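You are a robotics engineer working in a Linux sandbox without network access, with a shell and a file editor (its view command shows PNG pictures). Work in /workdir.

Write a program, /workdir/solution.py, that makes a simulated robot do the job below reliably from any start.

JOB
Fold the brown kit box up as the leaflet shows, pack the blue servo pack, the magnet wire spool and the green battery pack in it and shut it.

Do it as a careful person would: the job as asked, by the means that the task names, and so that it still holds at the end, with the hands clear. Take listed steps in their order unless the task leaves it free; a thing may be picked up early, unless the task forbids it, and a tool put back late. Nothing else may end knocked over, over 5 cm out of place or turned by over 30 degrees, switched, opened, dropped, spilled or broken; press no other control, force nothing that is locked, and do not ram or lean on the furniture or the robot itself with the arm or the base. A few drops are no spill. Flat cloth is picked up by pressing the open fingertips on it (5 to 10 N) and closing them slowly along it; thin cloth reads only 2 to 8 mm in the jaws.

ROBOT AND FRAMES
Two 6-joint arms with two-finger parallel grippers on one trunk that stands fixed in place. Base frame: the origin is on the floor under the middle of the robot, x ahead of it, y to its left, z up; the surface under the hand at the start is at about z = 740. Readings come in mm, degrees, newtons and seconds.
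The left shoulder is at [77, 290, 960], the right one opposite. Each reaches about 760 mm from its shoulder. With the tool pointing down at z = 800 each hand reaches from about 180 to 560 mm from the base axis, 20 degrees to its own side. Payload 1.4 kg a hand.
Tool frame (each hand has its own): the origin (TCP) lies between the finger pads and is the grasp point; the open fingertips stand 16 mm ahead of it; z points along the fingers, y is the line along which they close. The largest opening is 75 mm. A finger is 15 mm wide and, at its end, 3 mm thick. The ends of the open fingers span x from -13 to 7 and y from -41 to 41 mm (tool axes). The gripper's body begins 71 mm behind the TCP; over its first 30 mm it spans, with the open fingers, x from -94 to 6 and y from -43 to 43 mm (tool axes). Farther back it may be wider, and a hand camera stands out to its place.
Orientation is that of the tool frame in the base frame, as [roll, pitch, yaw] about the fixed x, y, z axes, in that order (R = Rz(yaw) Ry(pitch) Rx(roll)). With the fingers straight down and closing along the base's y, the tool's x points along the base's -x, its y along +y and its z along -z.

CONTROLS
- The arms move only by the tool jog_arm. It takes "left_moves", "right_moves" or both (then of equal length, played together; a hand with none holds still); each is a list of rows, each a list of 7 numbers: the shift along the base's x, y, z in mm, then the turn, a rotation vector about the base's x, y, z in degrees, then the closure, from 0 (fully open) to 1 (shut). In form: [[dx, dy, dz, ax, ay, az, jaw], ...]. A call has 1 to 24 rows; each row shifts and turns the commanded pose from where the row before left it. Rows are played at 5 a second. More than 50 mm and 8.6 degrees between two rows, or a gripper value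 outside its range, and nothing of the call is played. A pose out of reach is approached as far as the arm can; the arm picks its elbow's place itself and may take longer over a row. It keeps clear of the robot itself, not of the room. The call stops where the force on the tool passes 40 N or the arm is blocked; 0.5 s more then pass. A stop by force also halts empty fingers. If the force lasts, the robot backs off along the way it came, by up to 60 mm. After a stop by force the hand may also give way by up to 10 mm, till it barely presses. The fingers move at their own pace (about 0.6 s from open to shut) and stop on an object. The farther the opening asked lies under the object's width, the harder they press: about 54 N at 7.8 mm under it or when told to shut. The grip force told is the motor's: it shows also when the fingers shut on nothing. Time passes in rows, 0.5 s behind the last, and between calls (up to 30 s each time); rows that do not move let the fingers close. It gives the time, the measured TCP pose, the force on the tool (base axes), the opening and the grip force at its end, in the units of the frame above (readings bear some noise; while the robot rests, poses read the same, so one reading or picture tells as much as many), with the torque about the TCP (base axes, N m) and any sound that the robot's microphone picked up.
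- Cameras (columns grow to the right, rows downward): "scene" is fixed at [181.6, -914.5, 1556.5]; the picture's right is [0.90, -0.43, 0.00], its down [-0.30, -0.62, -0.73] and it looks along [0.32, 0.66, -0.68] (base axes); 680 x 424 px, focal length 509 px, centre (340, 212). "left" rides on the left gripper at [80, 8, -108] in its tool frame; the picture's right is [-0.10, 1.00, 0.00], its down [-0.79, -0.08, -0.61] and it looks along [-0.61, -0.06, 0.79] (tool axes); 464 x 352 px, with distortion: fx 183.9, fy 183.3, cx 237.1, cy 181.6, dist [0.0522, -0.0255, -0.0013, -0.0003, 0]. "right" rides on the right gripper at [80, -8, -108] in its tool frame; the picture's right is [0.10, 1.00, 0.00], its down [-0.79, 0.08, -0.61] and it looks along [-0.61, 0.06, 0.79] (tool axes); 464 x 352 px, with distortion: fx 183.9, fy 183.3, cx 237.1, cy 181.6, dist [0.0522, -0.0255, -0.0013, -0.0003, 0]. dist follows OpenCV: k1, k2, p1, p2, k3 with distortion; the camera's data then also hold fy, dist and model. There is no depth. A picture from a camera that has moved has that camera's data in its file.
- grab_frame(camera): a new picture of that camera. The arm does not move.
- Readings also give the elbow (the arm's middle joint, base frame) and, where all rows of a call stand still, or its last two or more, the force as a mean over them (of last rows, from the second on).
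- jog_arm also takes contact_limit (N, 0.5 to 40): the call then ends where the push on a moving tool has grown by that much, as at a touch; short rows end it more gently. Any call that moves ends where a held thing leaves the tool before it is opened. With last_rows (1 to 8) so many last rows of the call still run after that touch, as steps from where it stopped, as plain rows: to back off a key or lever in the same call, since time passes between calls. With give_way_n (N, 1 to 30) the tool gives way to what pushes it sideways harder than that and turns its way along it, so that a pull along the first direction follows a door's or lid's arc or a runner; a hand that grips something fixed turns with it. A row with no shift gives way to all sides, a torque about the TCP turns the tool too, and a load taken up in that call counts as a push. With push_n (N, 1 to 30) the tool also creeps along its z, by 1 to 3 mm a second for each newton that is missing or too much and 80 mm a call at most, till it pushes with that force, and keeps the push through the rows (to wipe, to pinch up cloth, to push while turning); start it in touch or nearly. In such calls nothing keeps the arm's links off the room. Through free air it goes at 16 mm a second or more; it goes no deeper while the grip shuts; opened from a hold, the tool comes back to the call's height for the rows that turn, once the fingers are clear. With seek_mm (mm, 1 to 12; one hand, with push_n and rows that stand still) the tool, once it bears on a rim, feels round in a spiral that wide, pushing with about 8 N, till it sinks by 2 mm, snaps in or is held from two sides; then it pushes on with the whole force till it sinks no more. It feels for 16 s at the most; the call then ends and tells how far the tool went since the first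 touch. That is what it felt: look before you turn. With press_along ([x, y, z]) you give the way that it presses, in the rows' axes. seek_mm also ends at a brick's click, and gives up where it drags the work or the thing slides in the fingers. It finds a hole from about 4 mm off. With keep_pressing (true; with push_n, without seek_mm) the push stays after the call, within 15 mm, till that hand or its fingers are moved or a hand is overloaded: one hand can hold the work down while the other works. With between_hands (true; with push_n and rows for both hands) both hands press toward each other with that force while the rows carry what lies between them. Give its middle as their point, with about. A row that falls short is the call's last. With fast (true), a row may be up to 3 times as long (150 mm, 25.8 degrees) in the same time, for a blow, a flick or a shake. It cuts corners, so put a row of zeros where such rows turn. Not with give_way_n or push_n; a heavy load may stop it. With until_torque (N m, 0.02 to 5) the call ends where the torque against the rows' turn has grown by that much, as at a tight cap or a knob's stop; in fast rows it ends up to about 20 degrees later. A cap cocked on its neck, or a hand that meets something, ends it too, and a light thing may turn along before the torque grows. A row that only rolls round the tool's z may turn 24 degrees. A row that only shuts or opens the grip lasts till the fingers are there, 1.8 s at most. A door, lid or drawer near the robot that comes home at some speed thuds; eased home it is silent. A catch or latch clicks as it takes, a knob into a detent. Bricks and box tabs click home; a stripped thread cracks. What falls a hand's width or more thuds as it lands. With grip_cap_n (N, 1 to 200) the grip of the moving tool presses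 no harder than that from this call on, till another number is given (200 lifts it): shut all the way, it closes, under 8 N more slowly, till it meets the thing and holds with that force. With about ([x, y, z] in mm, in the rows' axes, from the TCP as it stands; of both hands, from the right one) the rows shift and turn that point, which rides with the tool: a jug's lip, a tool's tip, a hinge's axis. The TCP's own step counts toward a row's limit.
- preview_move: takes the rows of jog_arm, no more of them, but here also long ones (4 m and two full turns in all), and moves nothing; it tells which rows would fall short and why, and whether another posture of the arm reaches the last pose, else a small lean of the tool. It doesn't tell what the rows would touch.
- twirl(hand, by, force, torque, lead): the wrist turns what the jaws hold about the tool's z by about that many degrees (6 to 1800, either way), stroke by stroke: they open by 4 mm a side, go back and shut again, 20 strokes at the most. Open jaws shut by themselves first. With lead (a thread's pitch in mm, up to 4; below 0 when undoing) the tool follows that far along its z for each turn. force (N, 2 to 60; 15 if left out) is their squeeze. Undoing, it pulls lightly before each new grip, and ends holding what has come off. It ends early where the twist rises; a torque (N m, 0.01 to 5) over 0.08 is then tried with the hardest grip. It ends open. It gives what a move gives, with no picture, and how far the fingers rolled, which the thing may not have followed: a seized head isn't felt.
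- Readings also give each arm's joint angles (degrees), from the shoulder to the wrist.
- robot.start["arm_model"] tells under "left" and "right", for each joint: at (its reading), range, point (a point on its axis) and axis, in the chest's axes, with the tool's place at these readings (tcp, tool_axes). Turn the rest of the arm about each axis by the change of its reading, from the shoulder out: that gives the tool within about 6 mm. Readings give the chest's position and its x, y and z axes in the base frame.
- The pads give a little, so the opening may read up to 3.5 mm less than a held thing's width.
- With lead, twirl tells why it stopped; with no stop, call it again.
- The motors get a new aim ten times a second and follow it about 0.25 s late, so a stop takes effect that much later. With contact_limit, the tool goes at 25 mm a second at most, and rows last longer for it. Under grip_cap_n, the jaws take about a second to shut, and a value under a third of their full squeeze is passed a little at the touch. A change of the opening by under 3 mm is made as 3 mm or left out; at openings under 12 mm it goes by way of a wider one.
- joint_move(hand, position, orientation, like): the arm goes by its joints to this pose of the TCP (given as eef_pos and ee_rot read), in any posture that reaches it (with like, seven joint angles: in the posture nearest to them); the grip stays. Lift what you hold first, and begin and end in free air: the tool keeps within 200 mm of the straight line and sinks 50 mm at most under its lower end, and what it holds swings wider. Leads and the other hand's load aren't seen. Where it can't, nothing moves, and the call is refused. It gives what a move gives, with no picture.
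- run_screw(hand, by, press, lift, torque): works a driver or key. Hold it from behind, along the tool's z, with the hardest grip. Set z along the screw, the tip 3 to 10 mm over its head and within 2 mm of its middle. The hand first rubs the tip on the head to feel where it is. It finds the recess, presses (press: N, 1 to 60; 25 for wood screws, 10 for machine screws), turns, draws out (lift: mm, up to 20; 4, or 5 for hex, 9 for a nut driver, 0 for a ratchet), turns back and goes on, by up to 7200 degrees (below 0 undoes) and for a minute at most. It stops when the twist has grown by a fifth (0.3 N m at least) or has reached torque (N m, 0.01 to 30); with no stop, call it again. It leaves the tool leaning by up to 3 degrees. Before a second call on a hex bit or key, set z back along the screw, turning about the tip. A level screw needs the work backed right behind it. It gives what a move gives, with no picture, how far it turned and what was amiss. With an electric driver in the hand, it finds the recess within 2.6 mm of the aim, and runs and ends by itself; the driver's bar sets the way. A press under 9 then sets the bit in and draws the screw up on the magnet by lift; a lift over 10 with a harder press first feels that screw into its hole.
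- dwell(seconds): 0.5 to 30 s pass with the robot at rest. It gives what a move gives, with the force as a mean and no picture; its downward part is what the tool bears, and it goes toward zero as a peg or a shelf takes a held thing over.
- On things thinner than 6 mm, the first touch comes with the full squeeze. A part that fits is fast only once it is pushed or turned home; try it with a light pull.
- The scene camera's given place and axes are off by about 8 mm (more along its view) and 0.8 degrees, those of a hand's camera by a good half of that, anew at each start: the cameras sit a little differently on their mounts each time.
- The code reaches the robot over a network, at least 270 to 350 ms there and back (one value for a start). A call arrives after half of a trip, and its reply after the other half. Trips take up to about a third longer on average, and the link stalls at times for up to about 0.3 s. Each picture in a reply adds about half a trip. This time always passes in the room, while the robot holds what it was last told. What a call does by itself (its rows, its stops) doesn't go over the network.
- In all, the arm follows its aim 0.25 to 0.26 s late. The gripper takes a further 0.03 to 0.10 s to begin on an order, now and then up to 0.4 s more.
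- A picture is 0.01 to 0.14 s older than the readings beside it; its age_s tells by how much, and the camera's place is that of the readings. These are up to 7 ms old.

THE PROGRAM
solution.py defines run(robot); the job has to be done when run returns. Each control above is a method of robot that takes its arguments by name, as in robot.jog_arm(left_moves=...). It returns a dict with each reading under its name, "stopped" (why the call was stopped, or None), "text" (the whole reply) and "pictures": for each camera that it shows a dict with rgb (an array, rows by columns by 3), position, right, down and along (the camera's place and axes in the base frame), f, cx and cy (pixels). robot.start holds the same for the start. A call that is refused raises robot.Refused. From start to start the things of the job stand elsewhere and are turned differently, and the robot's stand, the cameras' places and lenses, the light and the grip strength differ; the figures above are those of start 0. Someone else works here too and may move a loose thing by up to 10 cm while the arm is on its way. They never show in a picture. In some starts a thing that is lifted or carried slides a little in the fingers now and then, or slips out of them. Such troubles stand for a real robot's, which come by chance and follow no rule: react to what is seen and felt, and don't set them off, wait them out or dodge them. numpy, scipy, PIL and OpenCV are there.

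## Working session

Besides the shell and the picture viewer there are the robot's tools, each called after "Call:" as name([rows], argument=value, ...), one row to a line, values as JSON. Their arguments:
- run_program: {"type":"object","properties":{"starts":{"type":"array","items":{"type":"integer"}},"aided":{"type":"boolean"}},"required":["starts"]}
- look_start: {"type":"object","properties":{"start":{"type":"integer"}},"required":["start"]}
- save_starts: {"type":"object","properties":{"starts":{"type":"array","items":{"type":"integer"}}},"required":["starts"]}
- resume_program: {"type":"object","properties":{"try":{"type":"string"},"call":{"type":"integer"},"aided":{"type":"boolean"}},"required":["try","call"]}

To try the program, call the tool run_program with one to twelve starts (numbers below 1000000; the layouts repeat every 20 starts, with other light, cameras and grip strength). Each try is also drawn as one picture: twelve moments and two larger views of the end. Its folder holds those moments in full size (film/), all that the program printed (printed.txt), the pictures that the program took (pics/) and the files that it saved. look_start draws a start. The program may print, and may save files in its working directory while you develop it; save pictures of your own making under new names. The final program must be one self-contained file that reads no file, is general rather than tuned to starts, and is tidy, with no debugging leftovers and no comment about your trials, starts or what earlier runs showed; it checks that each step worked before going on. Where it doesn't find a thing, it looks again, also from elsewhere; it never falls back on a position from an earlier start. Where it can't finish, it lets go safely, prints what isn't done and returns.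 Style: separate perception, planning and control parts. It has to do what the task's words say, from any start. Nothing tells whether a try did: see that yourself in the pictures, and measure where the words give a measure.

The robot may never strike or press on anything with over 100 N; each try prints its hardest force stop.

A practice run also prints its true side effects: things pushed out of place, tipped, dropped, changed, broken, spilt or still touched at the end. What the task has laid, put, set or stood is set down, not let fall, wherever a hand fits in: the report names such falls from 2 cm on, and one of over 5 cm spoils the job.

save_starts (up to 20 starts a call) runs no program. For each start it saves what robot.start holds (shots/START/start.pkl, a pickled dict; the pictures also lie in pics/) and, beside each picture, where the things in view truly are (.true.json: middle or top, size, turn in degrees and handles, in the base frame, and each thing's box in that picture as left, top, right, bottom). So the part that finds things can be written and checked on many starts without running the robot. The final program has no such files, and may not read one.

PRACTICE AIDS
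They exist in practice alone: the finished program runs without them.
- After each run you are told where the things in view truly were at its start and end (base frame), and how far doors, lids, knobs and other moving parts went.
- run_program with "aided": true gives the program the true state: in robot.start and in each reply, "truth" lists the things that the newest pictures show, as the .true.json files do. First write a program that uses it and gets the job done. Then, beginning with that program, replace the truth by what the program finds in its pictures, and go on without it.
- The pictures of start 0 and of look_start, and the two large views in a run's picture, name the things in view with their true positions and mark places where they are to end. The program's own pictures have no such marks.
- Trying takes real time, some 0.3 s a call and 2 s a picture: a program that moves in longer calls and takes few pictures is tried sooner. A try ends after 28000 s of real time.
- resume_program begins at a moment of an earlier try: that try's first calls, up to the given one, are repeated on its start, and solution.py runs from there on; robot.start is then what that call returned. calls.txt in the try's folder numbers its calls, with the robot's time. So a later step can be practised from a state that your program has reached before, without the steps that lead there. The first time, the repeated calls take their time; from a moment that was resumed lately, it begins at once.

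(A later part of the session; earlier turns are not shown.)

```bash
cd /workdir && wc -l src/* && cat src/g_job.py
```

```text
   123 src/a_geom.py
   107 src/b_kin.py
   151 src/c_box.py
   107 src/d1_sight.py
   186 src/d2_fit.py
    67 src/d3_calib.py
    93 src/d4_table.py
   146 src/d5_watch.py
   206 src/e1_room.py
   483 src/e2_steps.py
   230 src/f1_ctrl.py
   263 src/f2_hands.py
   429 src/g_job.py
  2591 total


# =====================================================================================================
# The job
# =====================================================================================================

SIDES = [Crease(name + " side", 84 * way * X, way * X, 49.5, 45, 164, 84, firm_grip=26) for name, way in (("far", 1), ("near", -1))]
WINGS = [Crease(name + " wing", vec(79.5 * way, -208, 0), way * X, 41.5, 18, 176, 84) for name, way in (("far", 1), ("near", -1))]
FLAP = Crease("flap", vec(0, -262.7, 0), -Y, 40, 35, 88, 37, steep=90)
FRONT = Crease("front wall", vec(0, 71.2, 0), Y, 50, 25, 90, 85)
EARS = [Ear("far back ear", 1, -1), Ear("near back ear", -1, -1), Ear("far front ear", 1, 1), Ear("near front ear", -1, 1)]
FRONT_FOLDS = "front wall", "wall top", "inner wall"
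ROLLING = Peeling(0, 0), Raising(15, 3), Hooking(46, 5), Tucking(22, 64)
LID_FOLDS = "back wall", "lid", "flap"
LIFTING, PUSHING, SHUTTING = Lifting(0, 0, 40), Pushing(12, 2, 40), Shutting(36, 4, 40)
EAR_HOLD, LID_HOLD = Hold((-180, 135), (40, 28), 16), Hold((10,), (35, 14), 13)
FRONT_HOLD, TUCK_HOLD = Hold((-30,), (25, 12), 20), Hold((-180,), (40, 28), 16)

# How the folds may come out, as angle and doubt.
ROLLED = {"front wall": (90, 0), "wall top": (86, 0), "inner wall": (93, 0), "far side": (89.5, 0), "near side": (89.5, 0),
          "far front ear": (90, 0), "near front ear": (90, 0)}
CURLED = {"front wall": (24, 14), "wall top": (5, 8), "inner wall": (58, 16)}
UNROLLED = {"front wall": (45, 18), "wall top": (35, 16), "inner wall": (60, 16), "far side": (85, 4), "near side": (85, 4),
            "far front ear": (88, 8), "near front ear": (88, 8)}
SHUT = {"back wall": (90, 1), "lid": (87, 5), "flap": (90, 0), "far wing": (90, 0), "near wing": (90, 0)}
SPRUNG = {"back wall": (50, 12), "lid": (45, 12), "flap": (52, 8)}

SURVEY = [((400, 190, 140), -60, (-8, 8)), ((470, 90, 125), 10, (-22, 10)), ((350, 110, 130), -115, (5, -12))]
SEARCH = [((330, 170, 225), -15, (0, 0)), ((430, 90, 225), 0, (-15, 5)), ((350, 130, 225), -100, (0, 0)), ((330, 260, 215), 45, (0, 0))]


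class Job:
    def __init__(self, robot):
        self.watch = Watch(robot)
        self.rig = Rig(robot, self.watch.chains)
        self.hands = Hands(self.rig)
        self.resting, self.holding = set(), set()
        self.carried = None

    # ----- getting about -----

    def site(self, box=False, without=None):
        return Site(self.watch.chains, self.watch.frame, self.watch.slabs(box, without))

    def travel(self, arm, pose):
        self.resting.discard(arm)
        self.rig.travel(arm, pose, self.watch.slabs(without=self.carried and self.carried[0].part))

    def rest(self, *arms):
        for arm in arms:
            if arm in self.holding:
                self.holding.remove(arm)
                self.hands.withdraw(arm)
            if arm not in self.resting:
                position, axes = REST[arm.hand]
                self.travel(arm, Pose(position - TABLE_Z * Z, axes, ZERO, FULL_GAP).moved(BASE, arm.frame))
                self.resting.add(arm)

    def take(self, hand):
        """An arm to work with; the other one makes way unless it is holding the box."""
        arm, other = self.rig[hand], self.rig[other_hand(hand)]
        if other not in self.holding:
            self.rest(other)
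        arm.frame = self.watch.frame
        return arm

    # ----- looking -----

    def go_to_lookout(self, arm, place, yaw, tilt):
        """The place is given for the left hand."""
        side, arm.frame = vec(1, 1 if arm.hand == "left" else -1, 1), BASE
        self.travel(arm, Pose(place * side, tool_axes(side[1] * yaw, vec(*tilt, 0) * side), ZERO, FULL_GAP))

    def survey(self):
        watch, start = self.watch, self.rig.robot.start["pictures"]
        for attempt in range(3):
            self.rest(*self.rig.arms.values())
            scene, pictures = [Picture(start["scene"]), watch.grab("scene")], {}
            for hand in HANDS:
                arm = self.take(hand)
                pictures[hand] = [Picture(start[hand])] * (attempt == 0) + [watch.grab(hand)]
                for place, yaw, tilt in SURVEY:
                    self.go_to_lookout(arm, place + attempt * vec(-25, -20, 25), yaw, tilt)
                    pictures[hand].append(watch.grab(hand))
            found = watch.survey(scene, pictures)
            for arm in self.rig.arms.values():
                arm.take_up(arm.command)
            if found:
                return
        raise Failed("the blank was not found")

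    def glance(self, arm, panels=()):
        frame = self.watch.see_box(arm.hand)
        arm.frame = frame or arm.frame
        return frame is not None and self.watch.sure_of(panels)

    def inspect(self, arm, panels=()):
        """Look at the box and these folds from the places that promise to tell the most."""
        watch, numbers = self.watch, panel_numbers(*panels)
        spot = Shape(watch.angles).rim_points()[np.isin(RIMS.panel, numbers or [0])].mean(0)
        arm.frame, frame = watch.frame, watch.frame

        def doubt(pose):
            seen = watch.foresee(arm.hand, *pose.tool(frame))
            way = np.abs(arm.chain.joints(*pose.tool(frame)) - arm.q).max()
            return seen.doubts[numbers].sum() + seen.doubt_at(spot) + way / 60

        poses = viewpoints(self.site(box=True), arm.hand, spot, self.rig[other_hand(arm.hand)].balls)
        found = False
        for pose in sorted(poses, key=doubt)[:4]:
            self.travel(arm, pose.moved(frame, arm.frame))
            found |= self.glance(arm)
            if found and watch.sure_of(panels):
                break
        if not found:
            raise Failed("the box was lost from view")

    def look(self, arm, panels=()):
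        if not self.glance(arm, panels):
            self.inspect(arm, panels)

    def search(self, part):
        """Look all over the table for a part."""
        for hand in HANDS:
            arm = self.take(hand)
            for lookout in SEARCH:
                self.go_to_lookout(arm, *lookout)
                self.glance(arm)
                if self.watch.see_parts(hand, [part]):
                    return
        raise Failed("the %s was not found" % part.name)

    def approach(self, step, hover=None, panels=(), hands=None, avoid=(), box=False):
        """Plan a step and bring a hand above it; plan anew if the box turns out to lie elsewhere."""
        for holder in self.holding:
            hands, avoid = [other_hand(holder.hand)], holder.outlines
        for _ in range(4):
            planned = self.watch.frame
            stance = choose(self.site(box), step, hands, avoid)
            if stance.room < LEAST_ROOM:
                raise Stopped("there is no room for the hand")
            arm, pose = self.take(stance.hand), hover(stance.values) if hover else step.poses(*stance.values)[0]
            self.travel(arm, pose)
            if not self.glance(arm, panels):
                self.inspect(arm, panels)
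                self.travel(arm, pose)
                self.glance(arm)
            if planned.apart(self.watch.frame) < 25:
                return arm, stance.values
        raise Failed("the box doesn't stay in its place")

    # ----- placing and holding the box -----

    def make_room(self, steps, later=()):
        """Slide the box by one of its standing walls to where these steps can be done."""
        watch = self.watch
        walls = [c for c in (*SIDES, FRONT) if watch.angle(c.panel) > 30] or [FLAP] * int(watch.angle(FLAP.panel) > 30)
        for _ in range(4 if walls else 0):
            goal = choose_station(self.site(), Shape(watch.angles).rim_points()[RIMS.crease == 0][::3], steps, later)
            if goal is None:
                return
            self.rest(*self.holding)
            kinds = tuple((c, watch.angle(c.panel), facing) for c in walls for facing in (0, 180))
            for share in (1, 0.5, 0.25):
                tow = Tow(kinds, watch.frame, watch.frame.toward(goal, share))
                if choose(self.site(), tow).room > 0:
                    break
            arm, values = self.approach(tow)
            if tow.start.apart(watch.frame) < 25:
                watch.disturb(values[0][0].panel, 6)
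                watch.drift, watch.frame = 10, self.hands.tow(arm, tow, values)
                self.look(arm)

    def steady(self, hold, step, later=()):
        """See to it that one hand presses the box down, clear of where the other one has to work."""
        for holder in self.holding:
            free = choose(self.site(), step, [other_hand(holder.hand)], holder.outlines)
            if free.hand in step.hands and free.room > min(choose(self.site(), step).room - 4, FAIR_ROOM):
                return
        self.rest(*self.holding)
        plans = []
        for hand in step.hands:
            first, *others = [choose(self.site(), due, [hand]) for due in (step, *later) if hand in due.hands]
            others = [stance for stance in others if stance.room > FAIR_ROOM]
            balls = np.vstack([stance.balls for stance in (first, *others)])
            room = min(first.room, choose(self.site(box=True), hold, [other_hand(hand)], balls).room)
            plans.append((min(room, 16) + 4 * len(others), other_hand(hand), balls))
        _, hand, balls = max(plans, key=lambda plan: plan[0])
        arm, values = self.approach(hold, hands=[hand], avoid=balls, box=True)
        self.holding.add(arm)
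        self.hands.press_down(arm, hold.poses(*values)[1])

    # ----- folding -----

    def crease(self, c, later=()):
        watch, arm = self.watch, None
        for _ in range(12):
            if watch.angle(c.panel) >= c.enough:
                return
            self.rest(*self.holding)
            self.make_room([c], later)
            keep = arm and choose(self.site(), c, [arm.hand]).room > FAIR_ROOM
            arm, values = self.approach(c, hands=[arm.hand] if keep else None)
            start = max(watch.angle(c.panel), 0)
            pinch = Pinch(c, start)
            watch.expect({c.panel: (max(pinch.rest - 10, start), 22)})
            for ear in EARS:
                if ear.wall == c.panel:
                    watch.disturb(ear.panel, 12 if pinch.bending else 3)
            if c in WINGS:
                watch.disturb(FLAP.panel, 5)
            self.hands.pinch_up(arm, pinch, values)
            self.look(arm, [c.panel])
        if watch.angle(c.panel) < c.enough - 6:
            raise Failed("the %s is not folded" % c.panel)

    def fold_sides(self):
        """The handier side comes first, as the blank can then be slid by it.  If both are out of reach, the
        lid's flap is raised to serve for that."""
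        rooms = {c.panel: choose(self.site(), c).room for c in (*SIDES, FLAP)}
        first, second = sorted(SIDES, key=lambda c: -rooms[c.panel])
        if rooms[first.panel] < min(rooms[FLAP.panel], 6):
            self.crease(FLAP)
        self.crease(first, [second])
        self.crease(second, EARS)

    def fold_ear(self, ear, later):
        watch = self.watch
        for _ in range(3):
            if watch.angle(ear.panel) >= EAR_ENOUGH:
                return
            self.make_room([ear], later)
            self.steady(EAR_HOLD, ear, later[:1])
            start = watch.angle(ear.panel)
            arm, values = self.approach(ear, lambda values: ear.astride(*values, start).raised(HOVER), [ear.panel, ear.wall])
            start, wall = watch.angle(ear.panel), watch.angle(ear.wall)
            watch.expect({ear.panel: (start, 6), ear.wall: (wall - 4, 9)}, {ear.panel: (60, 18), ear.wall: (wall, 5)})
            if self.hands.fold_ear(arm, ear, values, wall, start):
                watch.expect({ear.panel: (85, 6), ear.wall: (wall, 4)})
            self.look(arm, [ear.panel])
        if watch.angle(ear.panel) < EAR_ENOUGH - 10:
            raise Failed("the %s is not folded" % ear.panel)

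    def fold_ears(self):
        for number, ear in enumerate(EARS):
            self.fold_ear(ear, EARS[number + 1:])

    def front_stroke(self):
        wall, top, inner = map(self.watch.angle, FRONT_FOLDS)
        return front_stroke(max(wall, 0), top + inner)

    def work_front(self, arm, stroke, values):
        watch, hands = self.watch, self.hands
        unchanged = {name: (watch.angle(name), 5) for name in FRONT_FOLDS}
        if isinstance(stroke, Peeling):
            watch.expect({**unchanged, "front wall": (12, 9)})
            hands.peel_front(arm, stroke, values)
        elif isinstance(stroke, Raising):
            watch.expect({**unchanged, "front wall": (42, 14)})
            hands.raise_front(arm, stroke, values)
        elif isinstance(stroke, Hooking):
            watch.expect(unchanged, CURLED)
            if hands.hook_front(arm, stroke, values):
                watch.expect(CURLED)
        else:
            watch.expect(UNROLLED)
            if hands.tuck_front(arm, stroke, values):
                watch.expect(UNROLLED, ROLLED)

    def roll_over(self):
        for _ in range(16):
            if sum(map(self.watch.angle, FRONT_FOLDS)) > 260:
                return
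            self.make_room(ROLLING)
            planned = self.front_stroke()
            if isinstance(planned, Hooking):
                self.rest(*self.holding)
            elif isinstance(planned, Tucking):
                self.steady(TUCK_HOLD, planned)
            else:
                self.steady(FRONT_HOLD, planned, [ROLLING[1]])
            arm, values = self.approach(planned, panels=["front wall"])
            stroke = self.front_stroke()
            if type(stroke) is type(planned):
                self.work_front(arm, stroke, values)
                self.look(arm, ["front wall"])
        raise Failed("the front wall's tabs are not in their slots")

    def fold_lid(self):
        self.crease(FLAP, WINGS)
        first, second = sorted(WINGS, key=lambda c: -choose(self.site(), c).room)
        self.crease(first, [second])
        self.crease(second, [LIFTING, PUSHING])

    def lid_stroke(self, kind=Lid):
        return kind(*map(self.watch.angle, LID_FOLDS))

    def raise_back_wall(self):
        watch = self.watch
        for _ in range(6):
            start = self.lid_stroke().start
            if start > 32:
                return self.make_room([SHUTTING])
            kind, steps = (Lifting, [LIFTING, PUSHING]) if start < 8 else (Pushing, [PUSHING])
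            self.make_room(steps, [SHUTTING])
            self.steady(LID_HOLD, steps[0], steps[1:])
            arm, values = self.approach(self.lid_stroke(kind), panels=LID_FOLDS[:2])
            stroke = self.lid_stroke(kind)
            if kind is Lifting:
                watch.expect({"back wall": (14, 8), "lid": (1, 2), "flap": (44, 6)})
                self.hands.lift_lid(arm, stroke, values)
            else:
                watch.expect({"back wall": (34, 10), "lid": (4, 3), "flap": (stroke.flap, 4)})
                self.hands.raise_lid(arm, stroke, values)
            self.look(arm, LID_FOLDS[:2])
        raise Failed("the back wall is not raised")

    # ----- packing and shutting -----

    def pack(self, part):
        watch = self.watch
        self.rest(*self.holding)
        for attempt in range(8):
            lost = watch.place_of(part) is None
            if lost:
                self.search(part)
            place = watch.packed.get(part)
            if place and (part.like(place, part.berth).apart(part.berth) < 45 or attempt > 3):
                return
            source = watch.place_of(part)
            carry, stance = plan_carry(self.site(True, part), part, source, watch.frame.carrying(part.berth))
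            if stance.room < LEAST_ROOM:
                watch.note_part(part, None)
                continue
            arm, taking = self.take(stance.hand), carry.taking(*stance.values)
            arm.frame = source
            self.travel(arm, taking.backed(45).raised(HOVER))
            seen = watch.see_parts(arm.hand, {part, *watch.places}).get(part, source if lost else None)
            if seen is None:
                watch.note_part(part, None)
            elif source.apart(part.like(seen, source)) < 30:
                arm.frame = part.like(seen, source)
                self.carried = carry, arm.frame, taking
                if self.hands.pick_up(arm, part, taking, part.span(stance.values[0][0])):
                    self.deliver(arm, carry, stance.values)
                self.carried = None
        raise Failed("the %s is not in the box" % part.name)

    def deliver(self, arm, carry, values):
        watch, setting = self.watch, carry.setting(*values)
        berth, arm.frame = watch.frame.relative(carry.target), carry.target
        self.travel(arm, setting.raised(HOVER))
        if norm(berth.origin) < 70:
            self.look(arm)
            arm.frame = arm.frame.carrying(berth)
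            if arm.frame.apart(carry.target) > 15:
                self.travel(arm, setting.raised(HOVER))
        self.hands.set_down(arm, setting)
        watch.note_part(carry.part, arm.frame.carrying(carry.arrival(*values)))
        watch.see_parts(arm.hand, [carry.part])

    def shut(self):
        watch = self.watch
        for _ in range(4):
            self.make_room([SHUTTING])
            arm, values = self.approach(self.lid_stroke(Shutting), panels=LID_FOLDS[:2])
            stroke = self.lid_stroke(Shutting)
            watch.expect(SPRUNG)
            if self.hands.shut_lid(arm, stroke, values):
                watch.expect(SPRUNG, SHUT)
            self.look(arm, ["lid"])
            if self.lid_stroke().start > 172:
                return
        raise Failed("the lid doesn't stay shut")

    # ----- the whole -----

    def let_go(self):
        """Put back what is carried, and take the hands off the work.  Gives the arms that were at it."""
        busy = sorted(set(self.rig.arms.values()) - self.resting, key=lambda arm: (arm in self.holding, arm.hand))
        self.holding.clear()
        for arm in busy:
            if len(arm.load):
                carry, arm.frame, taking = self.carried
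                if arm.width > min(carry.part.size) - 6:
                    self.travel(arm, taking.raised(HOVER))
                    self.hands.set_down(arm, taking)
                arm.load, self.carried = NOTHING, None
                self.watch.note_part(carry.part, None)
                self.watch.see_parts(arm.hand, [carry.part])
            self.hands.let_go(arm)
        return busy

    def persist(self, step, *arguments):
        """Do a step; after a stop, let go, look at the box afresh and go on from how it is."""
        for attempt in range(4):
            try:
                if attempt:
                    busy = self.let_go()
                    if busy and self.watch.clutter:
                        self.watch.drift = 20
                        self.inspect(busy[0], self.watch.loose_panels())
                return step(*arguments)
            except Stopped as stop:
                trouble = stop
        raise Failed(trouble)

    def steps(self):
        return [("finding the things", self.survey), ("raising the sides", self.fold_sides), ("folding in the ears", self.fold_ears),
                ("rolling the front wall over", self.roll_over), ("folding the lid's flap and wings", self.fold_lid),
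                ("raising the back wall", self.raise_back_wall), *[("packing the " + part.name, self.pack, part) for part in PARTS],
                ("shutting the lid", self.shut)]


def run(robot):
    job = Job(robot)
    steps = job.steps()
    try:
        while steps:
            job.persist(*steps[0][1:])
            steps.pop(0)
    except Failed as trouble:
        print("Not done: %s.  Cause: %s." % (", ".join(step[0] for step in steps), trouble))
    try:
        if steps:
            job.let_go()
        job.rest(*job.rig.arms.values())
    except Stopped as stop:
        print("The hands are not back at rest: %s." % stop)
```

Call:
resume_program(try="071_start12", call=404, aided=true)

```text
start 12: the program ran to its end; ended at 1136 s after 85 calls; force stops 0; side effects: none; picture: runs/073_start12/film.png
truly, at the start (base frame, mm): brown kit box middle [298.0, 78.0, 741.0], turned -145.0 degrees; blue servo pack middle [551.0, 172.0, 752.0], turned 88.0 degrees; brown kit box inside top [299.0, 77.0, 743.0], turned -145.0 degrees; magnet wire spool middle [535.0, 24.0, 751.0], turned -67.0 degrees; green battery pack middle [553.0, -116.0, 751.0], turned 123.0 degrees; brown kit box right back ear middle [266.0, -65.0, 741.0], turned to 0.0 degrees (shut 90.0, open 0.0); brown kit box right lid wing middle [330.0, -139.0, 741.0], turned to 0.0 degrees (shut 90.0, open 0.0); brown kit box right side middle [209.0, 16.0, 741.0], turned to -0.0 degrees (shut 90.0, open 0.0); brown kit box back wall middle [355.0, -3.0, 741.0], turned to -0.0 degrees (shut 90.0, open 0.0); brown kit box lid middle [409.0, -80.0, 741.0], turned to 0.0 degrees (shut 90.0, open 0.0); brown kit box front wall middle [241.0, 160.0, 741.0], turned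 to -0.0 degrees (shut 90.0, open 0.0); brown kit box wall top middle [225.0, 183.0, 741.0], turned to -0.0 degrees (shut 90.0, open 0.0); brown kit box left front ear middle [329.0, 223.0, 741.0], turned to -0.0 degrees (shut 90.0, open 0.0); brown kit box inner wall middle [209.0, 205.0, 741.0], turned to 0.0 degrees (shut 90.0, open 0.0); brown kit box left side middle [387.0, 140.0, 741.0], turned to -0.0 degrees (shut 90.0, open 0.0); brown kit box right front ear middle [151.0, 99.0, 741.0], turned to -0.0 degrees (shut 90.0, open 0.0)
truly, at the end (base frame, mm): brown kit box middle [296.0, 145.0, 741.0], turned -170.0 degrees; blue servo pack middle [275.0, 113.0, 755.0], turned 12.0 degrees; red t-shirt middle [295.0, 402.0, 775.0], its own corners (two of the hem, then the upper outer ends) [[249.0, 396.0, 743.0], [290.0, 389.0, 741.0], [341.0, 333.0, 741.0], [275.0, 504.0, 741.0]], the middle of its top edge [348.0, 416.0, 747.0], 20% lying open; folded blue t-shirt middle [346.0, -350.0, 771.0], turned -89.0 degrees; folded blue t-shirt middle [349.0, -346.0, 750.0], turned -91.0 degrees; brown kit box wall top middle [284.0, 216.0, 791.0], turned to 86.4 degrees (shut 90.0, open 0.0); brown kit box front wall middle [283.0, 219.0, 766.0], turned to 89.4 degrees (shut 90.0, open 0.0); brown kit box inner wall middle [284.0, 212.0, 767.0], turned to 92.8 degrees (shut 90.0, open 0.0); brown kit box right front ear middle [230.0, 206.0, 767.0], turned to 89.6 degrees (shut 90.0, open 0.0); brown kit box lid flap middle [306.0, 90.0, 928.0], turned to 33.6 degrees (shut 90.0, open 0.0); brown kit box left side middle [379.0, 160.0, 766.0], turned to 89.0 degrees (shut 90.0, open 0.0); brown kit box right side middle [213.0, 130.0, 766.0], turned to 89.0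 degrees (shut 90.0, open 0.0); brown kit box left lid wing middle [384.0, 90.0, 846.0], turned to 97.2 degrees (shut 90.0, open 0.0); blue tray middle [279.0, -570.0, 757.0], turned -90.0 degrees; brown kit box lid middle [312.0, 58.0, 848.0], turned to 52.4 degrees (shut 90.0, open 0.0); brown kit box right lid wing middle [232.0, 63.0, 846.0], turned to 96.9 degrees (shut 90.0, open 0.0)
truly, parts that move: brown kit box right back ear turns from 90 (shut) to 0 (open) degrees: 0 at the start, 0 to 90.4 on the way, 87.3 at the end; brown kit box right lid wing turns from 90 (shut) to 0 (open) degrees: 0 at the start, 0 to 97.2 on the way, 96.9 at the end; brown kit box right side turns from 90 (shut) to 0 (open) degrees: -0 at the start, -0 to 89 on the way, 89 at the end; brown kit box back wall turns from 90 (shut) to 0 (open) degrees: -0 at the start, -0 to 90.6 on the way, 61.6 at the end; brown kit box lid turns from 90 (shut) to 0 (open) degrees: 0 at the start, -0.2 to 89 on the way, 52.4 at the end; brown kit box front wall turns from 90 (shut) to 0 (open) degrees: -0 at the start, -0 to 89.4 on the way, 89.4 at the end; brown kit box wall top turns from 90 (shut) to 0 (open) degrees: -0 at the start, -0 to 86.7 on the way, 86.4 at the end; brown kit box left front ear turns from 90 (shut) to 0 (open) degrees: -0 at the start, -0 to 89.6 on the way, 89.6 at the end
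```

```bash
cd /workdir && cat src/e2_steps.py
```

```text
# =====================================================================================================
# Planning: the poses of the steps, in the box frame
# =====================================================================================================

@dataclass(frozen=True)
class Crease(Step):
    """A crease that is folded from the flat.  spot is its middle, out points along the flap.  Card springs back,
    so once it rests above steep it is bent to overfold, and has to come to rest at enough."""
    panel: str
    spot: np.ndarray
    out: np.ndarray
    length: float
    half_span: float
    overfold: float
    enough: float
    steep: float = 34.0
    light_grip: float = 11.0
    firm_grip: float = 16.0

    @property
    def ranges(self):
        return (-self.half_span, 0, self.half_span, 1), (-28, 0, 28, 7)

    @property
    def along(self):
        return np.cross(Z, self.out)

    def radial(self, angle):
        return self.out * cos(angle) + Z * sin(angle)

    def normal(self, angle):
        return Z * cos(angle) - self.out * sin(angle)

    def pose(self, facing, slide, roll, inside, lean, gap, force=None):
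        """The jaws across the crease, the inner fingertip on the card, the hand leant the way that the flap folds."""
        axes = turn(self.out, roll) @ tool_axes(heading(self.along) + facing)
        place = self.spot - inside * self.out + scaled(self.along, slide) + CARD * Z
        return Pose(place, turn(-self.along, lean) @ axes, finger_point(axes, -self.out, gap), gap, force)

    def poses(self, *values):
        inside = FULL_GAP - 8 - self.length
        return [self.pose(*values, inside, 0, FULL_GAP).raised(HOVER), self.pose(*values, inside, 0, FULL_GAP, -24 * Z - 6 * self.out),
                self.pose(*values, 10, 40, 50, -22 * Z - 6 * self.out), self.pose(*values, inside + 10, 47, 25, -14 * Z)]


PAD_REACH = 40.0    # how far up a finger the edge of a flap may lie


def planting(c, start):
    """How far inside a crease the fingertip is planted, for the jaws to span a flap that stands at this angle."""
    rise = c.length * sin(start)
    span = np.sqrt((FULL_GAP - 8) ** 2 - rise ** 2 + min(rise, PAD_REACH) ** 2)
    return min(span - max(c.length * cos(start), 0) - CARD * sin(start), c.length)


def lifting_path(c, inside, start, steep):
    """Angles, leans and openings that lift a flap between a planted fingertip and the other finger's pad, with its
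    edge sticking to the pad, until the hand can lean no farther or the flap stands steep to the jaws."""
    angle = np.arange(start, 170.0)
    x, z = inside + c.length * cos(angle), c.length * sin(angle)
    held = min(z[0], PAD_REACH)
    gap = np.sqrt(np.maximum(x * x + z * z - held ** 2, 1))
    lean = np.degrees(np.arctan2(z, x) - np.arctan2(held, gap))
    count = max(np.argmax((lean > 45) | (angle - lean > steep) | (angle > c.overfold)), 1)
    return angle[:count], lean[:count], gap[:count]


def bending_path(c, inside, start, first_lean):
    """The same for pushing a steep flap over by closing the jaws."""
    angle = np.linspace(start, c.overfold, 40)
    lean = np.interp(angle, (start, (start + c.overfold) / 2), (first_lean, 42))
    between = angle - lean
    on_pad = inside * cos(lean) + c.length * cos(between) + CARD * sin(between)
    on_tip = (inside * sin(angle) + CARD) / np.maximum(sin(between), 0.3)
    return angle, lean, np.minimum.accumulate(np.where(between < 90, on_pad, on_tip))


def in_rows(path, pace):
    """A path's values at even steps of so many degrees or mm."""
    _, leans, gaps = path
    way = np.cumsum(np.maximum(np.diff(leans, prepend=leans[0]), -np.diff(gaps, prepend=gaps[0]))) / pace
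    return [[np.interp(step, way, values) for values in path] for step in np.linspace(0, way[-1], int(way[-1]) + 2)[1:]]


class Pinch:
    """One stroke on a flap that stands at the angle start.  A fingertip is planted inside the crease, and the other
    finger lifts the flap's edge as the jaws close and the hand leans; a flap that is steep enough is then pushed
    right over.  Its paths list angle, lean and opening."""

    def __init__(self, c, start, inside=None):
        self.crease, self.low, bend = c, start < 22, start > c.steep
        self.inside = inside or (12 if start < 8 else planting(c, start))
        lifting = lifting_path(c, self.inside, start, 55 if bend else 70)
        self.first, self.lifting = [path[0] for path in lifting], in_rows(lifting, 7)
        self.bending = in_rows(bending_path(c, self.inside, *self.lifting[-1][:2]), 4) if bend else []
        self.rest = max(sprung_back((self.lifting + self.bending)[-1][0]), start)


def sprung_back(angle):
    """Where a crease comes to rest after it was bent to an angle."""
    return 0.6 * (angle - 13)


EAR_OVERFOLD, EAR_ENOUGH = 166.0, 83.0


@dataclass(frozen=True)
class Ear(Step):
    """An ear of a standing side wall; side and end tell at which corner of the box."""
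    panel: str
    side: int
    end: int
    kinds, ranges = (90, -90), ((0, 0, 45, 10),)

    @property
    def wall(self):
        return PANELS[self.panel].parent

    @property
    def hands(self):
        return ("left",) if self.end > 0 else ("right",)

    def pose(self, facing, head_start, angle, wall=86.0, gap=0.0):
        """The ear between the fingers.  The hand may begin turned ahead of the ear, to spare its wrist."""
        sense = self.side * self.end
        tilt = turn(self.side * Y, 90 - wall)
        away = self.end * facing > 0
        place = vec(0, self.end * 71.2, 29) + apply(turn(Z, sense * angle), self.end * (42 if away else 50) * Y)
        axes = tool_axes(facing + sense * np.maximum(min(angle, 158), head_start))
        return Pose(vec(self.side * 84, 0, 0) + apply(tilt, place), tilt @ axes, FINGERTIP, gap)

    def astride(self, facing, head_start, start, wall=86.0):
        """The open fingers on both sides of an ear that stands at the angle start."""
        pose = self.pose(facing, head_start, start, 88, 32 + 0.45 * np.max(head_start - start, initial=0))
        pose.place = self.pose(facing, head_start, start, wall).place + self.side * 2 * X
        return pose

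    def poses(self, *values):
        return [self.astride(*values, 0).raised(HOVER)] + [self.pose(*values, angle) for angle in (0, 45, 75, 105, 135, EAR_OVERFOLD)]


HOOKED = 48.0    # with so much curl, the inner wall can be pressed down from above


def radial(angle):
    """Along a panel at the front that stands at this angle."""
    return vec(0, cos(angle), sin(angle))


@dataclass(frozen=True)
class Front(Step):
    """A stroke on the front wall, which rests at the angle wall, and on the inner wall; curl is the sum of the two
    folds between them.  A lean above 0 takes the hand's top out of the box."""
    wall: float
    curl: float
    ranges = (-10, 0, 10, 4), (-20, 0, 20, 10)

    @staticmethod
    def corner(wall):
        return vec(0, 74.5, CARD / 2) + 49.2 * radial(wall)

    @classmethod
    def edge(cls, wall, curl):
        return cls.corner(wall) + 6.6 * radial(wall + 0.3 * curl) + 45.7 * radial(wall + curl)

    @staticmethod
    def hand(values, tip, side, lean, gap, force=None):
        """With the tip of its finger on this side along y at a place; for side 0, with the middle between the tips."""
        facing, slide, roll = values
        axes = turn(Y, roll) @ tool_axes(facing)
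        return Pose(tip + scaled(X, slide), turn(-X, lean) @ axes, finger_point(axes, side * Y, gap), gap, force)

    def ready(self, values):
        """Just short of the card."""
        raise NotImplementedError

    def path(self, values):
        raise NotImplementedError

    def hover(self, values):
        return self.ready(values).raised(max(self.edge(self.wall, self.curl)[2] + 30, HOVER))

    def poses(self, *values):
        path = self.path(values)
        return [self.hover(values), self.ready(values), *path[::-(len(path) // 3 + 1)]]


class Peeling(Front):
    """The outer finger's pad lifts the inner wall's edge off the table by friction."""

    def pose(self, values, wall, clear=0.0):
        tip = (self.edge(wall, wall / 2) - CARD / 2 * Z) * vec(1, 1, 0.85) + clear * Y
        return self.hand(values, tip, 1, 8, 30, -np.interp(wall, (20, 30, 46), (10, 5, 2)) * Y * (clear == 0))

    def ready(self, values):
        return self.pose(values, 0, 10)

    def path(self, values):
        return [self.pose(values, wall) for wall in range(4, 50, 4)]


class Raising(Front):
    """The shut fingers push the wall square: a straight one near its edge, a hooked one at its corner."""

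    def pose(self, values, wall, clear=0.0):
        if self.curl > HOOKED:
            end, angle, push = self.corner(wall), wall, np.interp(wall, (20, 86), (3, 7.5))
        else:
            end, angle, push = self.edge(wall, self.curl + 8), wall + self.curl + 8, 2.8
        slope = max(angle, 68)
        tip = end - min(12, end[2] - 3) * radial(slope) + 4.3 * radial(slope - 90) + clear * Y
        force = push * radial(angle + 90) - 2.5 * ramp(angle, 65, 20) * radial(angle)
        return self.hand(values, tip, 0, 42, 0, force * (clear == 0))

    def ready(self, values):
        return self.pose(values, self.wall - 6 * (self.curl < HOOKED), 20)

    def path(self, values):
        return [self.pose(values, wall) for wall in np.linspace(self.wall + 9, 90, 8)]


class Hooking(Front):
    """The inner wall is gripped, and turned far inward while the front wall is laid on the table."""

    def pose(self, values, wall, angle, gap=0.0, force=None):
        tip = self.edge(wall, angle - wall) - 21 * radial(angle) - 6 * cos(values[0]) * X
        return self.hand(values, tip, 0, np.clip(90 - angle, -46, 44), gap, force)

    def astride(self, values):
        return self.pose(values, self.wall, self.wall + self.curl, 42)

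    def ready(self, values):
        return self.astride(values).backed(40)

    def path(self, values):
        steps = (self.wall, min(self.wall, 12), 2), (self.wall + self.curl, 85, 136), (0, 6, 10)
        rows = zip(*[np.interp(np.linspace(0, 1, 22), (0, 0.4, 1), column) for column in steps])
        return [self.pose(values, wall, angle, 0, -press * Z) for wall, angle, press in rows]


class Tucking(Front):
    """The inner fingertip presses the hooked inner wall over the ears and down against them, while the outer finger
    backs the front wall.  The fingers work near one end, so that the hand's heel can then press the other end home."""
    ranges = (-4, 0, 4, 4), (-15, 0, 15, 10)
    # the angles of inner and front wall, the tip's way from the edge, lean, opening, force inward and downward
    course = vec((135, 60, 13, 42, 52, 1, 1), (158, 66, 13, 42, 49, 1.5, 2.8), (175, 73, 13, 40, 44, 2, 3.6),
                 (191, 80, 13, 28, 40, 2.5, 4.2), (211, 85, 12, 14, 37, 1.6, 6.5), (234, 88, 10, 3, 30, 1, 5),
                 (252, 90, 9, 0, 22, 1, 4), (270, 90, 9, 0, 9, 1, 4))

    def hand(self, values, tip, *others):
        return super().hand(values, tip - 52 * cos(values[0]) * X, *others)

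    def pose(self, values, angle, clear=0.0):
        wall, inset, lean, gap, inward, downward = (np.interp(angle, self.course[:, 0], column) for column in self.course.T[1:])
        wall = max(min(wall, angle - self.curl), self.wall)
        tip = self.edge(wall, angle - wall) - inset * radial(angle) - (CARD / 2 + clear) * radial(angle + 90)
        return self.hand(values, tip, -1, lean, max(gap, 54 * (clear > 0)), -(inward * Y + downward * Z) * (clear == 0))

    def ready(self, values):
        return self.pose(values, self.wall + self.curl, 18)

    def path(self, values):
        return [self.pose(values, angle) for angle in np.arange(270, min(self.wall + self.curl, 200), -11)[::-1]]

    def pressing(self, values, force):
        facing, slide, roll = values
        pose = self.hand((facing, slide, 22 * cos(facing) + 0 * roll), vec(0, 71.5, 20), 0, 0, 0)
        return Pose(pose.place + apply(pose.axes, HEEL - FINGERTIP), pose.axes, HEEL, 0, -force * Z)

    def parting(self, values):
        return [self.hand(values, vec(0, 74, 22), 0, 0, 70), self.hand(values, vec(0, 82, 95), 0, 12, 70)]

    def poses(self, *values):
        return [*super().poses(*values), self.pressing(values, 32), self.parting(values)[-1]]


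def front_stroke(wall, curl):
    """What is to be done next to a front wall that rests so."""
    if curl > HOOKED:
        return Tucking(wall, curl) if wall > np.interp(curl, (72, 85), (12, 38)) else Raising(wall, curl)
    if wall + curl > 34:
        return Hooking(wall, curl)
    return Raising(wall, curl) if Front.edge(wall, max(curl, 0))[2] > 13 else Peeling(wall, curl)


@dataclass(frozen=True)
class Lid(Step):
    """A stroke on the back wall, the lid and its flap, which rest at these angles.  The angle of a pose is the sum of
    the first two folds; the back wall stops at a right angle."""
    wall: float
    lid: float
    flap: float
    hands, ranges = ("right",), ((-35, 0, 35, 4), (-20, 0, 20, 8))

    @property
    def start(self):
        return self.wall + self.lid

    @staticmethod
    def radial(angle):
        return vec(0, -cos(angle), sin(angle))

    @staticmethod
    def normal(angle):
        return vec(0, sin(angle), cos(angle))

    def corner(self, angle):
        """The flap's crease.  The lid's own crease takes more of the turn once it has been bent."""
        wall = min(self.wall + np.interp(self.lid, (8, 30), (0.86, 0.64)) * (angle - self.start), 90)
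        return vec(0, -74.5, CARD / 2) + 49.2 * self.radial(wall) + 139 * self.radial(angle)

    @staticmethod
    def hand(values, tip, side, lean, gap, force=None):
        """With the tip of its finger on this side along y at a place; for side 0, with the middle between the tips."""
        facing, slide, roll = values
        axes = turn(-X, lean) @ turn(Y, roll) @ tool_axes(facing)
        return Pose(tip + scaled(X, slide), axes, finger_point(axes, side * Y, gap), gap, force)


class Lifting(Lid):
    """The creased flap is taken between the jaws.  It is pulled as it rises, so that the back wall folds, not the lid."""
    end = 66.0

    def pose(self, values, angle, gap=0.0):
        slope = angle + self.flap
        tip = self.corner(angle) + 16 * self.radial(slope) - 12 * max(cos(slope), 0) * Y
        force = (self.normal(angle) + 3 * self.radial(angle)) * (angle > self.start)
        return self.hand(values, tip, 0, np.clip(slope - 90, 0, 24), gap, force)

    def astride(self, values):
        return self.pose(values, self.start, 28 + 24 * cos(self.start + self.flap))

    def poses(self, *values):
        return [self.astride(values).raised(HOVER), self.pose(values, self.start), self.pose(values, self.end)]


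class Pushing(Lid):
    """The shut fingers get under the lifted lid and push it until the back wall is square."""
    end, last_overlap = 106.0, 22.0

    def pose(self, values, angle, clear=0.0, gap=0.0):
        lean = np.interp(angle, (15, 45, 110, 138), (-54, -40, -36, -44))
        slope, overlap = max(angle, 110 + lean), np.interp(angle, (55, 120), (22, self.last_overlap))
        tip = self.corner(angle) - overlap * self.radial(slope) - (CARD + clear) * self.normal(slope)
        return self.hand(values, np.maximum(tip, (0, -np.inf, 10)), -1, lean, gap, 1.5 * self.normal(angle) * (clear == 0))

    def ready(self, values):
        return self.pose(values, self.start, 24)

    def path(self, values):
        return [self.pose(values, angle) for angle in np.linspace(self.start, self.end, int((self.end - self.start) / 4) + 2)]

    def poses(self, *values):
        return [self.ready(values).backed(40).raised(self.corner(self.start)[2] + 50), self.ready(values), self.pose(values, self.end)]


class Shutting(Pushing):
    """The fingers slide down along the lid as they push it right over, which presses the box on the table.  Then one
    of them holds the lid, and the other one bends the flap and leads it in behind the front wall."""
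    end, last_overlap = 138.0, 46.0

    def tucking(self, values, angle):
        """A fingertip on each side of the flap's crease.  The back wall is drawn back a little to make room."""
        flap = np.interp(angle, (self.end, 150, 158, 162), (self.flap, 78, 93, 95))
        corner = self.corner(angle) - 10 * ramp(angle, 146, 160) * Y
        fore = corner + 27 * self.radial(angle + flap) - CARD / 2 * self.normal(angle + flap)
        span = fore - (corner - 46 * self.radial(angle) - CARD / 2 * self.normal(angle))
        return self.hand(values, fore, 1, np.degrees(np.arctan2(-span[2], span[1])), norm(span), -2 * Z)

    def pressing(self, values, angle, force):
        tip = self.corner(angle) - 40 * self.radial(angle) - CARD / 2 * self.normal(angle)
        return self.hand(values, tip, -1, -8, 60, -force * Z)

    def poses(self, *values):
        return [*super().poses(*values), self.pose(values, 100), self.tucking(values, 168), self.pressing(values, 180, 10)]


@dataclass(frozen=True)
class Hold(Step):
    """The shut fingers press the card down, within spread of a spot; the kind tells the spot's y."""
    kinds: tuple = field()
    spread: tuple
    force: float

    @property
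    def ranges(self):
        return [(-s, 0, s, 3) for s in self.spread] + [(-170, 0, 170, 1), (-28, 0, 28, 4), (-28, 0, 28, 4)]

    def poses(self, spot, x, y, yaw, lean_x, lean_y):
        pose = Pose(scaled(X, x) + scaled(Y, spot + y) + CARD * Z, tool_axes(yaw, scaled(X, lean_x) + scaled(Y, lean_y)),
                    FINGERTIP, 0, -self.force * Z)
        return [pose.raised(HOVER), pose]


@dataclass(frozen=True)
class Tow(Step):
    """A standing flap is pinched, and the box slid from one frame to another.  The kind tells the flap's crease,
    its angle, and which way the hand faces."""
    kinds: tuple = field()
    start: Frame
    goal: Frame
    ranges = (-25, 0, 25, 3), (-25, 0, 25, 5)

    def grip(self, kind, slide, lean, shut=True):
        c, angle, facing = kind
        height = max(c.length * sin(angle) - 18, 12)
        face, edge = height * cos(angle) / sin(angle), c.length * cos(angle)
        place = c.spot + (face + edge) / 2 * c.out + scaled(c.along, slide) + height * Z
        return Pose(place, tool_axes(heading(c.along) + facing) @ turn(Y, lean), FINGERTIP, 0 if shut else abs(edge - face) + 32)

    def poses(self, *values):
        astride = self.grip(*values, False)
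        arrived = astride.moved(self.goal, self.start)
        return [astride.raised(HOVER), astride, arrived, arrived.raised(HOVER)]


@dataclass(frozen=True)
class Carry(Step):
    """A part is taken from one frame and set down near another, with a margin round it; the kind tells how the jaws
    are turned to it at either.  The hand leans about the line of closing, and at first a little across it."""
    part: Part
    source: Frame
    target: Frame
    leeway: tuple
    margin: float
    kinds: tuple = field()

    @property
    def ranges(self):
        along, across, turning = self.leeway
        spin = (-180, 0, 180, 0) if self.part.round else (-6, 0, 6, 3)
        return (-25, 0, 52, 8), (-7, 0, 7, 8), spin, (-along, 0, along, 6), (-across, 0, across, 6), (-turning, 0, turning, 4)

    def grip(self, place, yaw, lean, cross, gap):
        ahead = apply(turn(Z, yaw), -X)
        axes = turn(ahead, cross) @ tool_axes(yaw) @ turn(Y, -lean)
        tips = place - scaled(ahead, 8 * np.tan(np.radians(lean - 25))) + scaled(Z, 4 + gap / 2 * np.abs(sin(cross)))
        return Pose(tips, axes, FINGERTIP, gap)

    def taking(self, kind, lean, cross, spin, *_):
        """In the source's frame."""
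        return self.grip(ZERO, kind[0] + spin, lean, cross, min(self.part.span(kind[0]) + 24, FULL_GAP))

    def setting(self, kind, lean, _cross, _spin, x, y, yaw):
        """In the target's frame."""
        place = scaled(X, x) + scaled(Y, y)
        pose = self.grip(place, kind[1] + yaw, lean, 0 * lean, self.part.span(kind[0]) + 9)
        foot, out = self.part.outline()
        pose.load = place[..., None, :] + apply(turn(Z, yaw + kind[1] - kind[0])[..., None, :, :], foot + self.margin * out) + 10 * Z
        return pose

    def arrival(self, kind, *values):
        """The part's frame in the target's when it has been set down."""
        *_, x, y, yaw = values
        return Frame(vec(x, y, 0), float(yaw) + kind[1] - kind[0])

    def poses(self, *values):
        taking, setting = self.taking(*values).moved(self.source, self.target), self.setting(*values)
        return [taking.raised(HOVER), taking, setting.raised(HOVER + 8), setting]


def plan_carry(site, part, source, berth):
    """The carry that takes a part to its berth, and its stance.  A part that is too far off or ill turned for that
    is first brought nearer."""
    def rated(carry, hands=None):
        return carry, choose(Site(site.chains, carry.target, site.slabs), carry, hands)

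    across = ((0, 0), (0, 180)) if part.round else ((0, 0), (0, 180), (180, 0), (180, 180))
    direct = rated(Carry(part, source, berth, (4, 4, 60 if part.round else 6), 0, across))
    if direct[1].room > 2:
        return direct
    options = [direct]
    if room_to_slabs(site.slabs, berth.to_base(part.outline()[0] + 10 * Z)) < -4:
        middle = berth.carrying(part.berth.relative(Frame(CARD * Z, 0)))
        options.append(rated(Carry(part, source, middle, (48, 34, 90), 2, across)))
    for hand in HANDS:
        way = (source.origin - SHOULDER[hand]) * vec(1, 1, 0)
        nearer = Frame(source.origin - way * (1 - min(460 / norm(way), 0.9)), source.yaw)
        for facings in ((0, 180), (90, 270))[:2 - part.round]:
            options.append(rated(Carry(part, source, nearer, (60, 60, 60), 18, tuple((f, f) for f in facings)), [hand]))
    return max(options, key=lambda option: min(option[1].room, 16) - 9 * (option[0].kinds[0][0] == 90))
```

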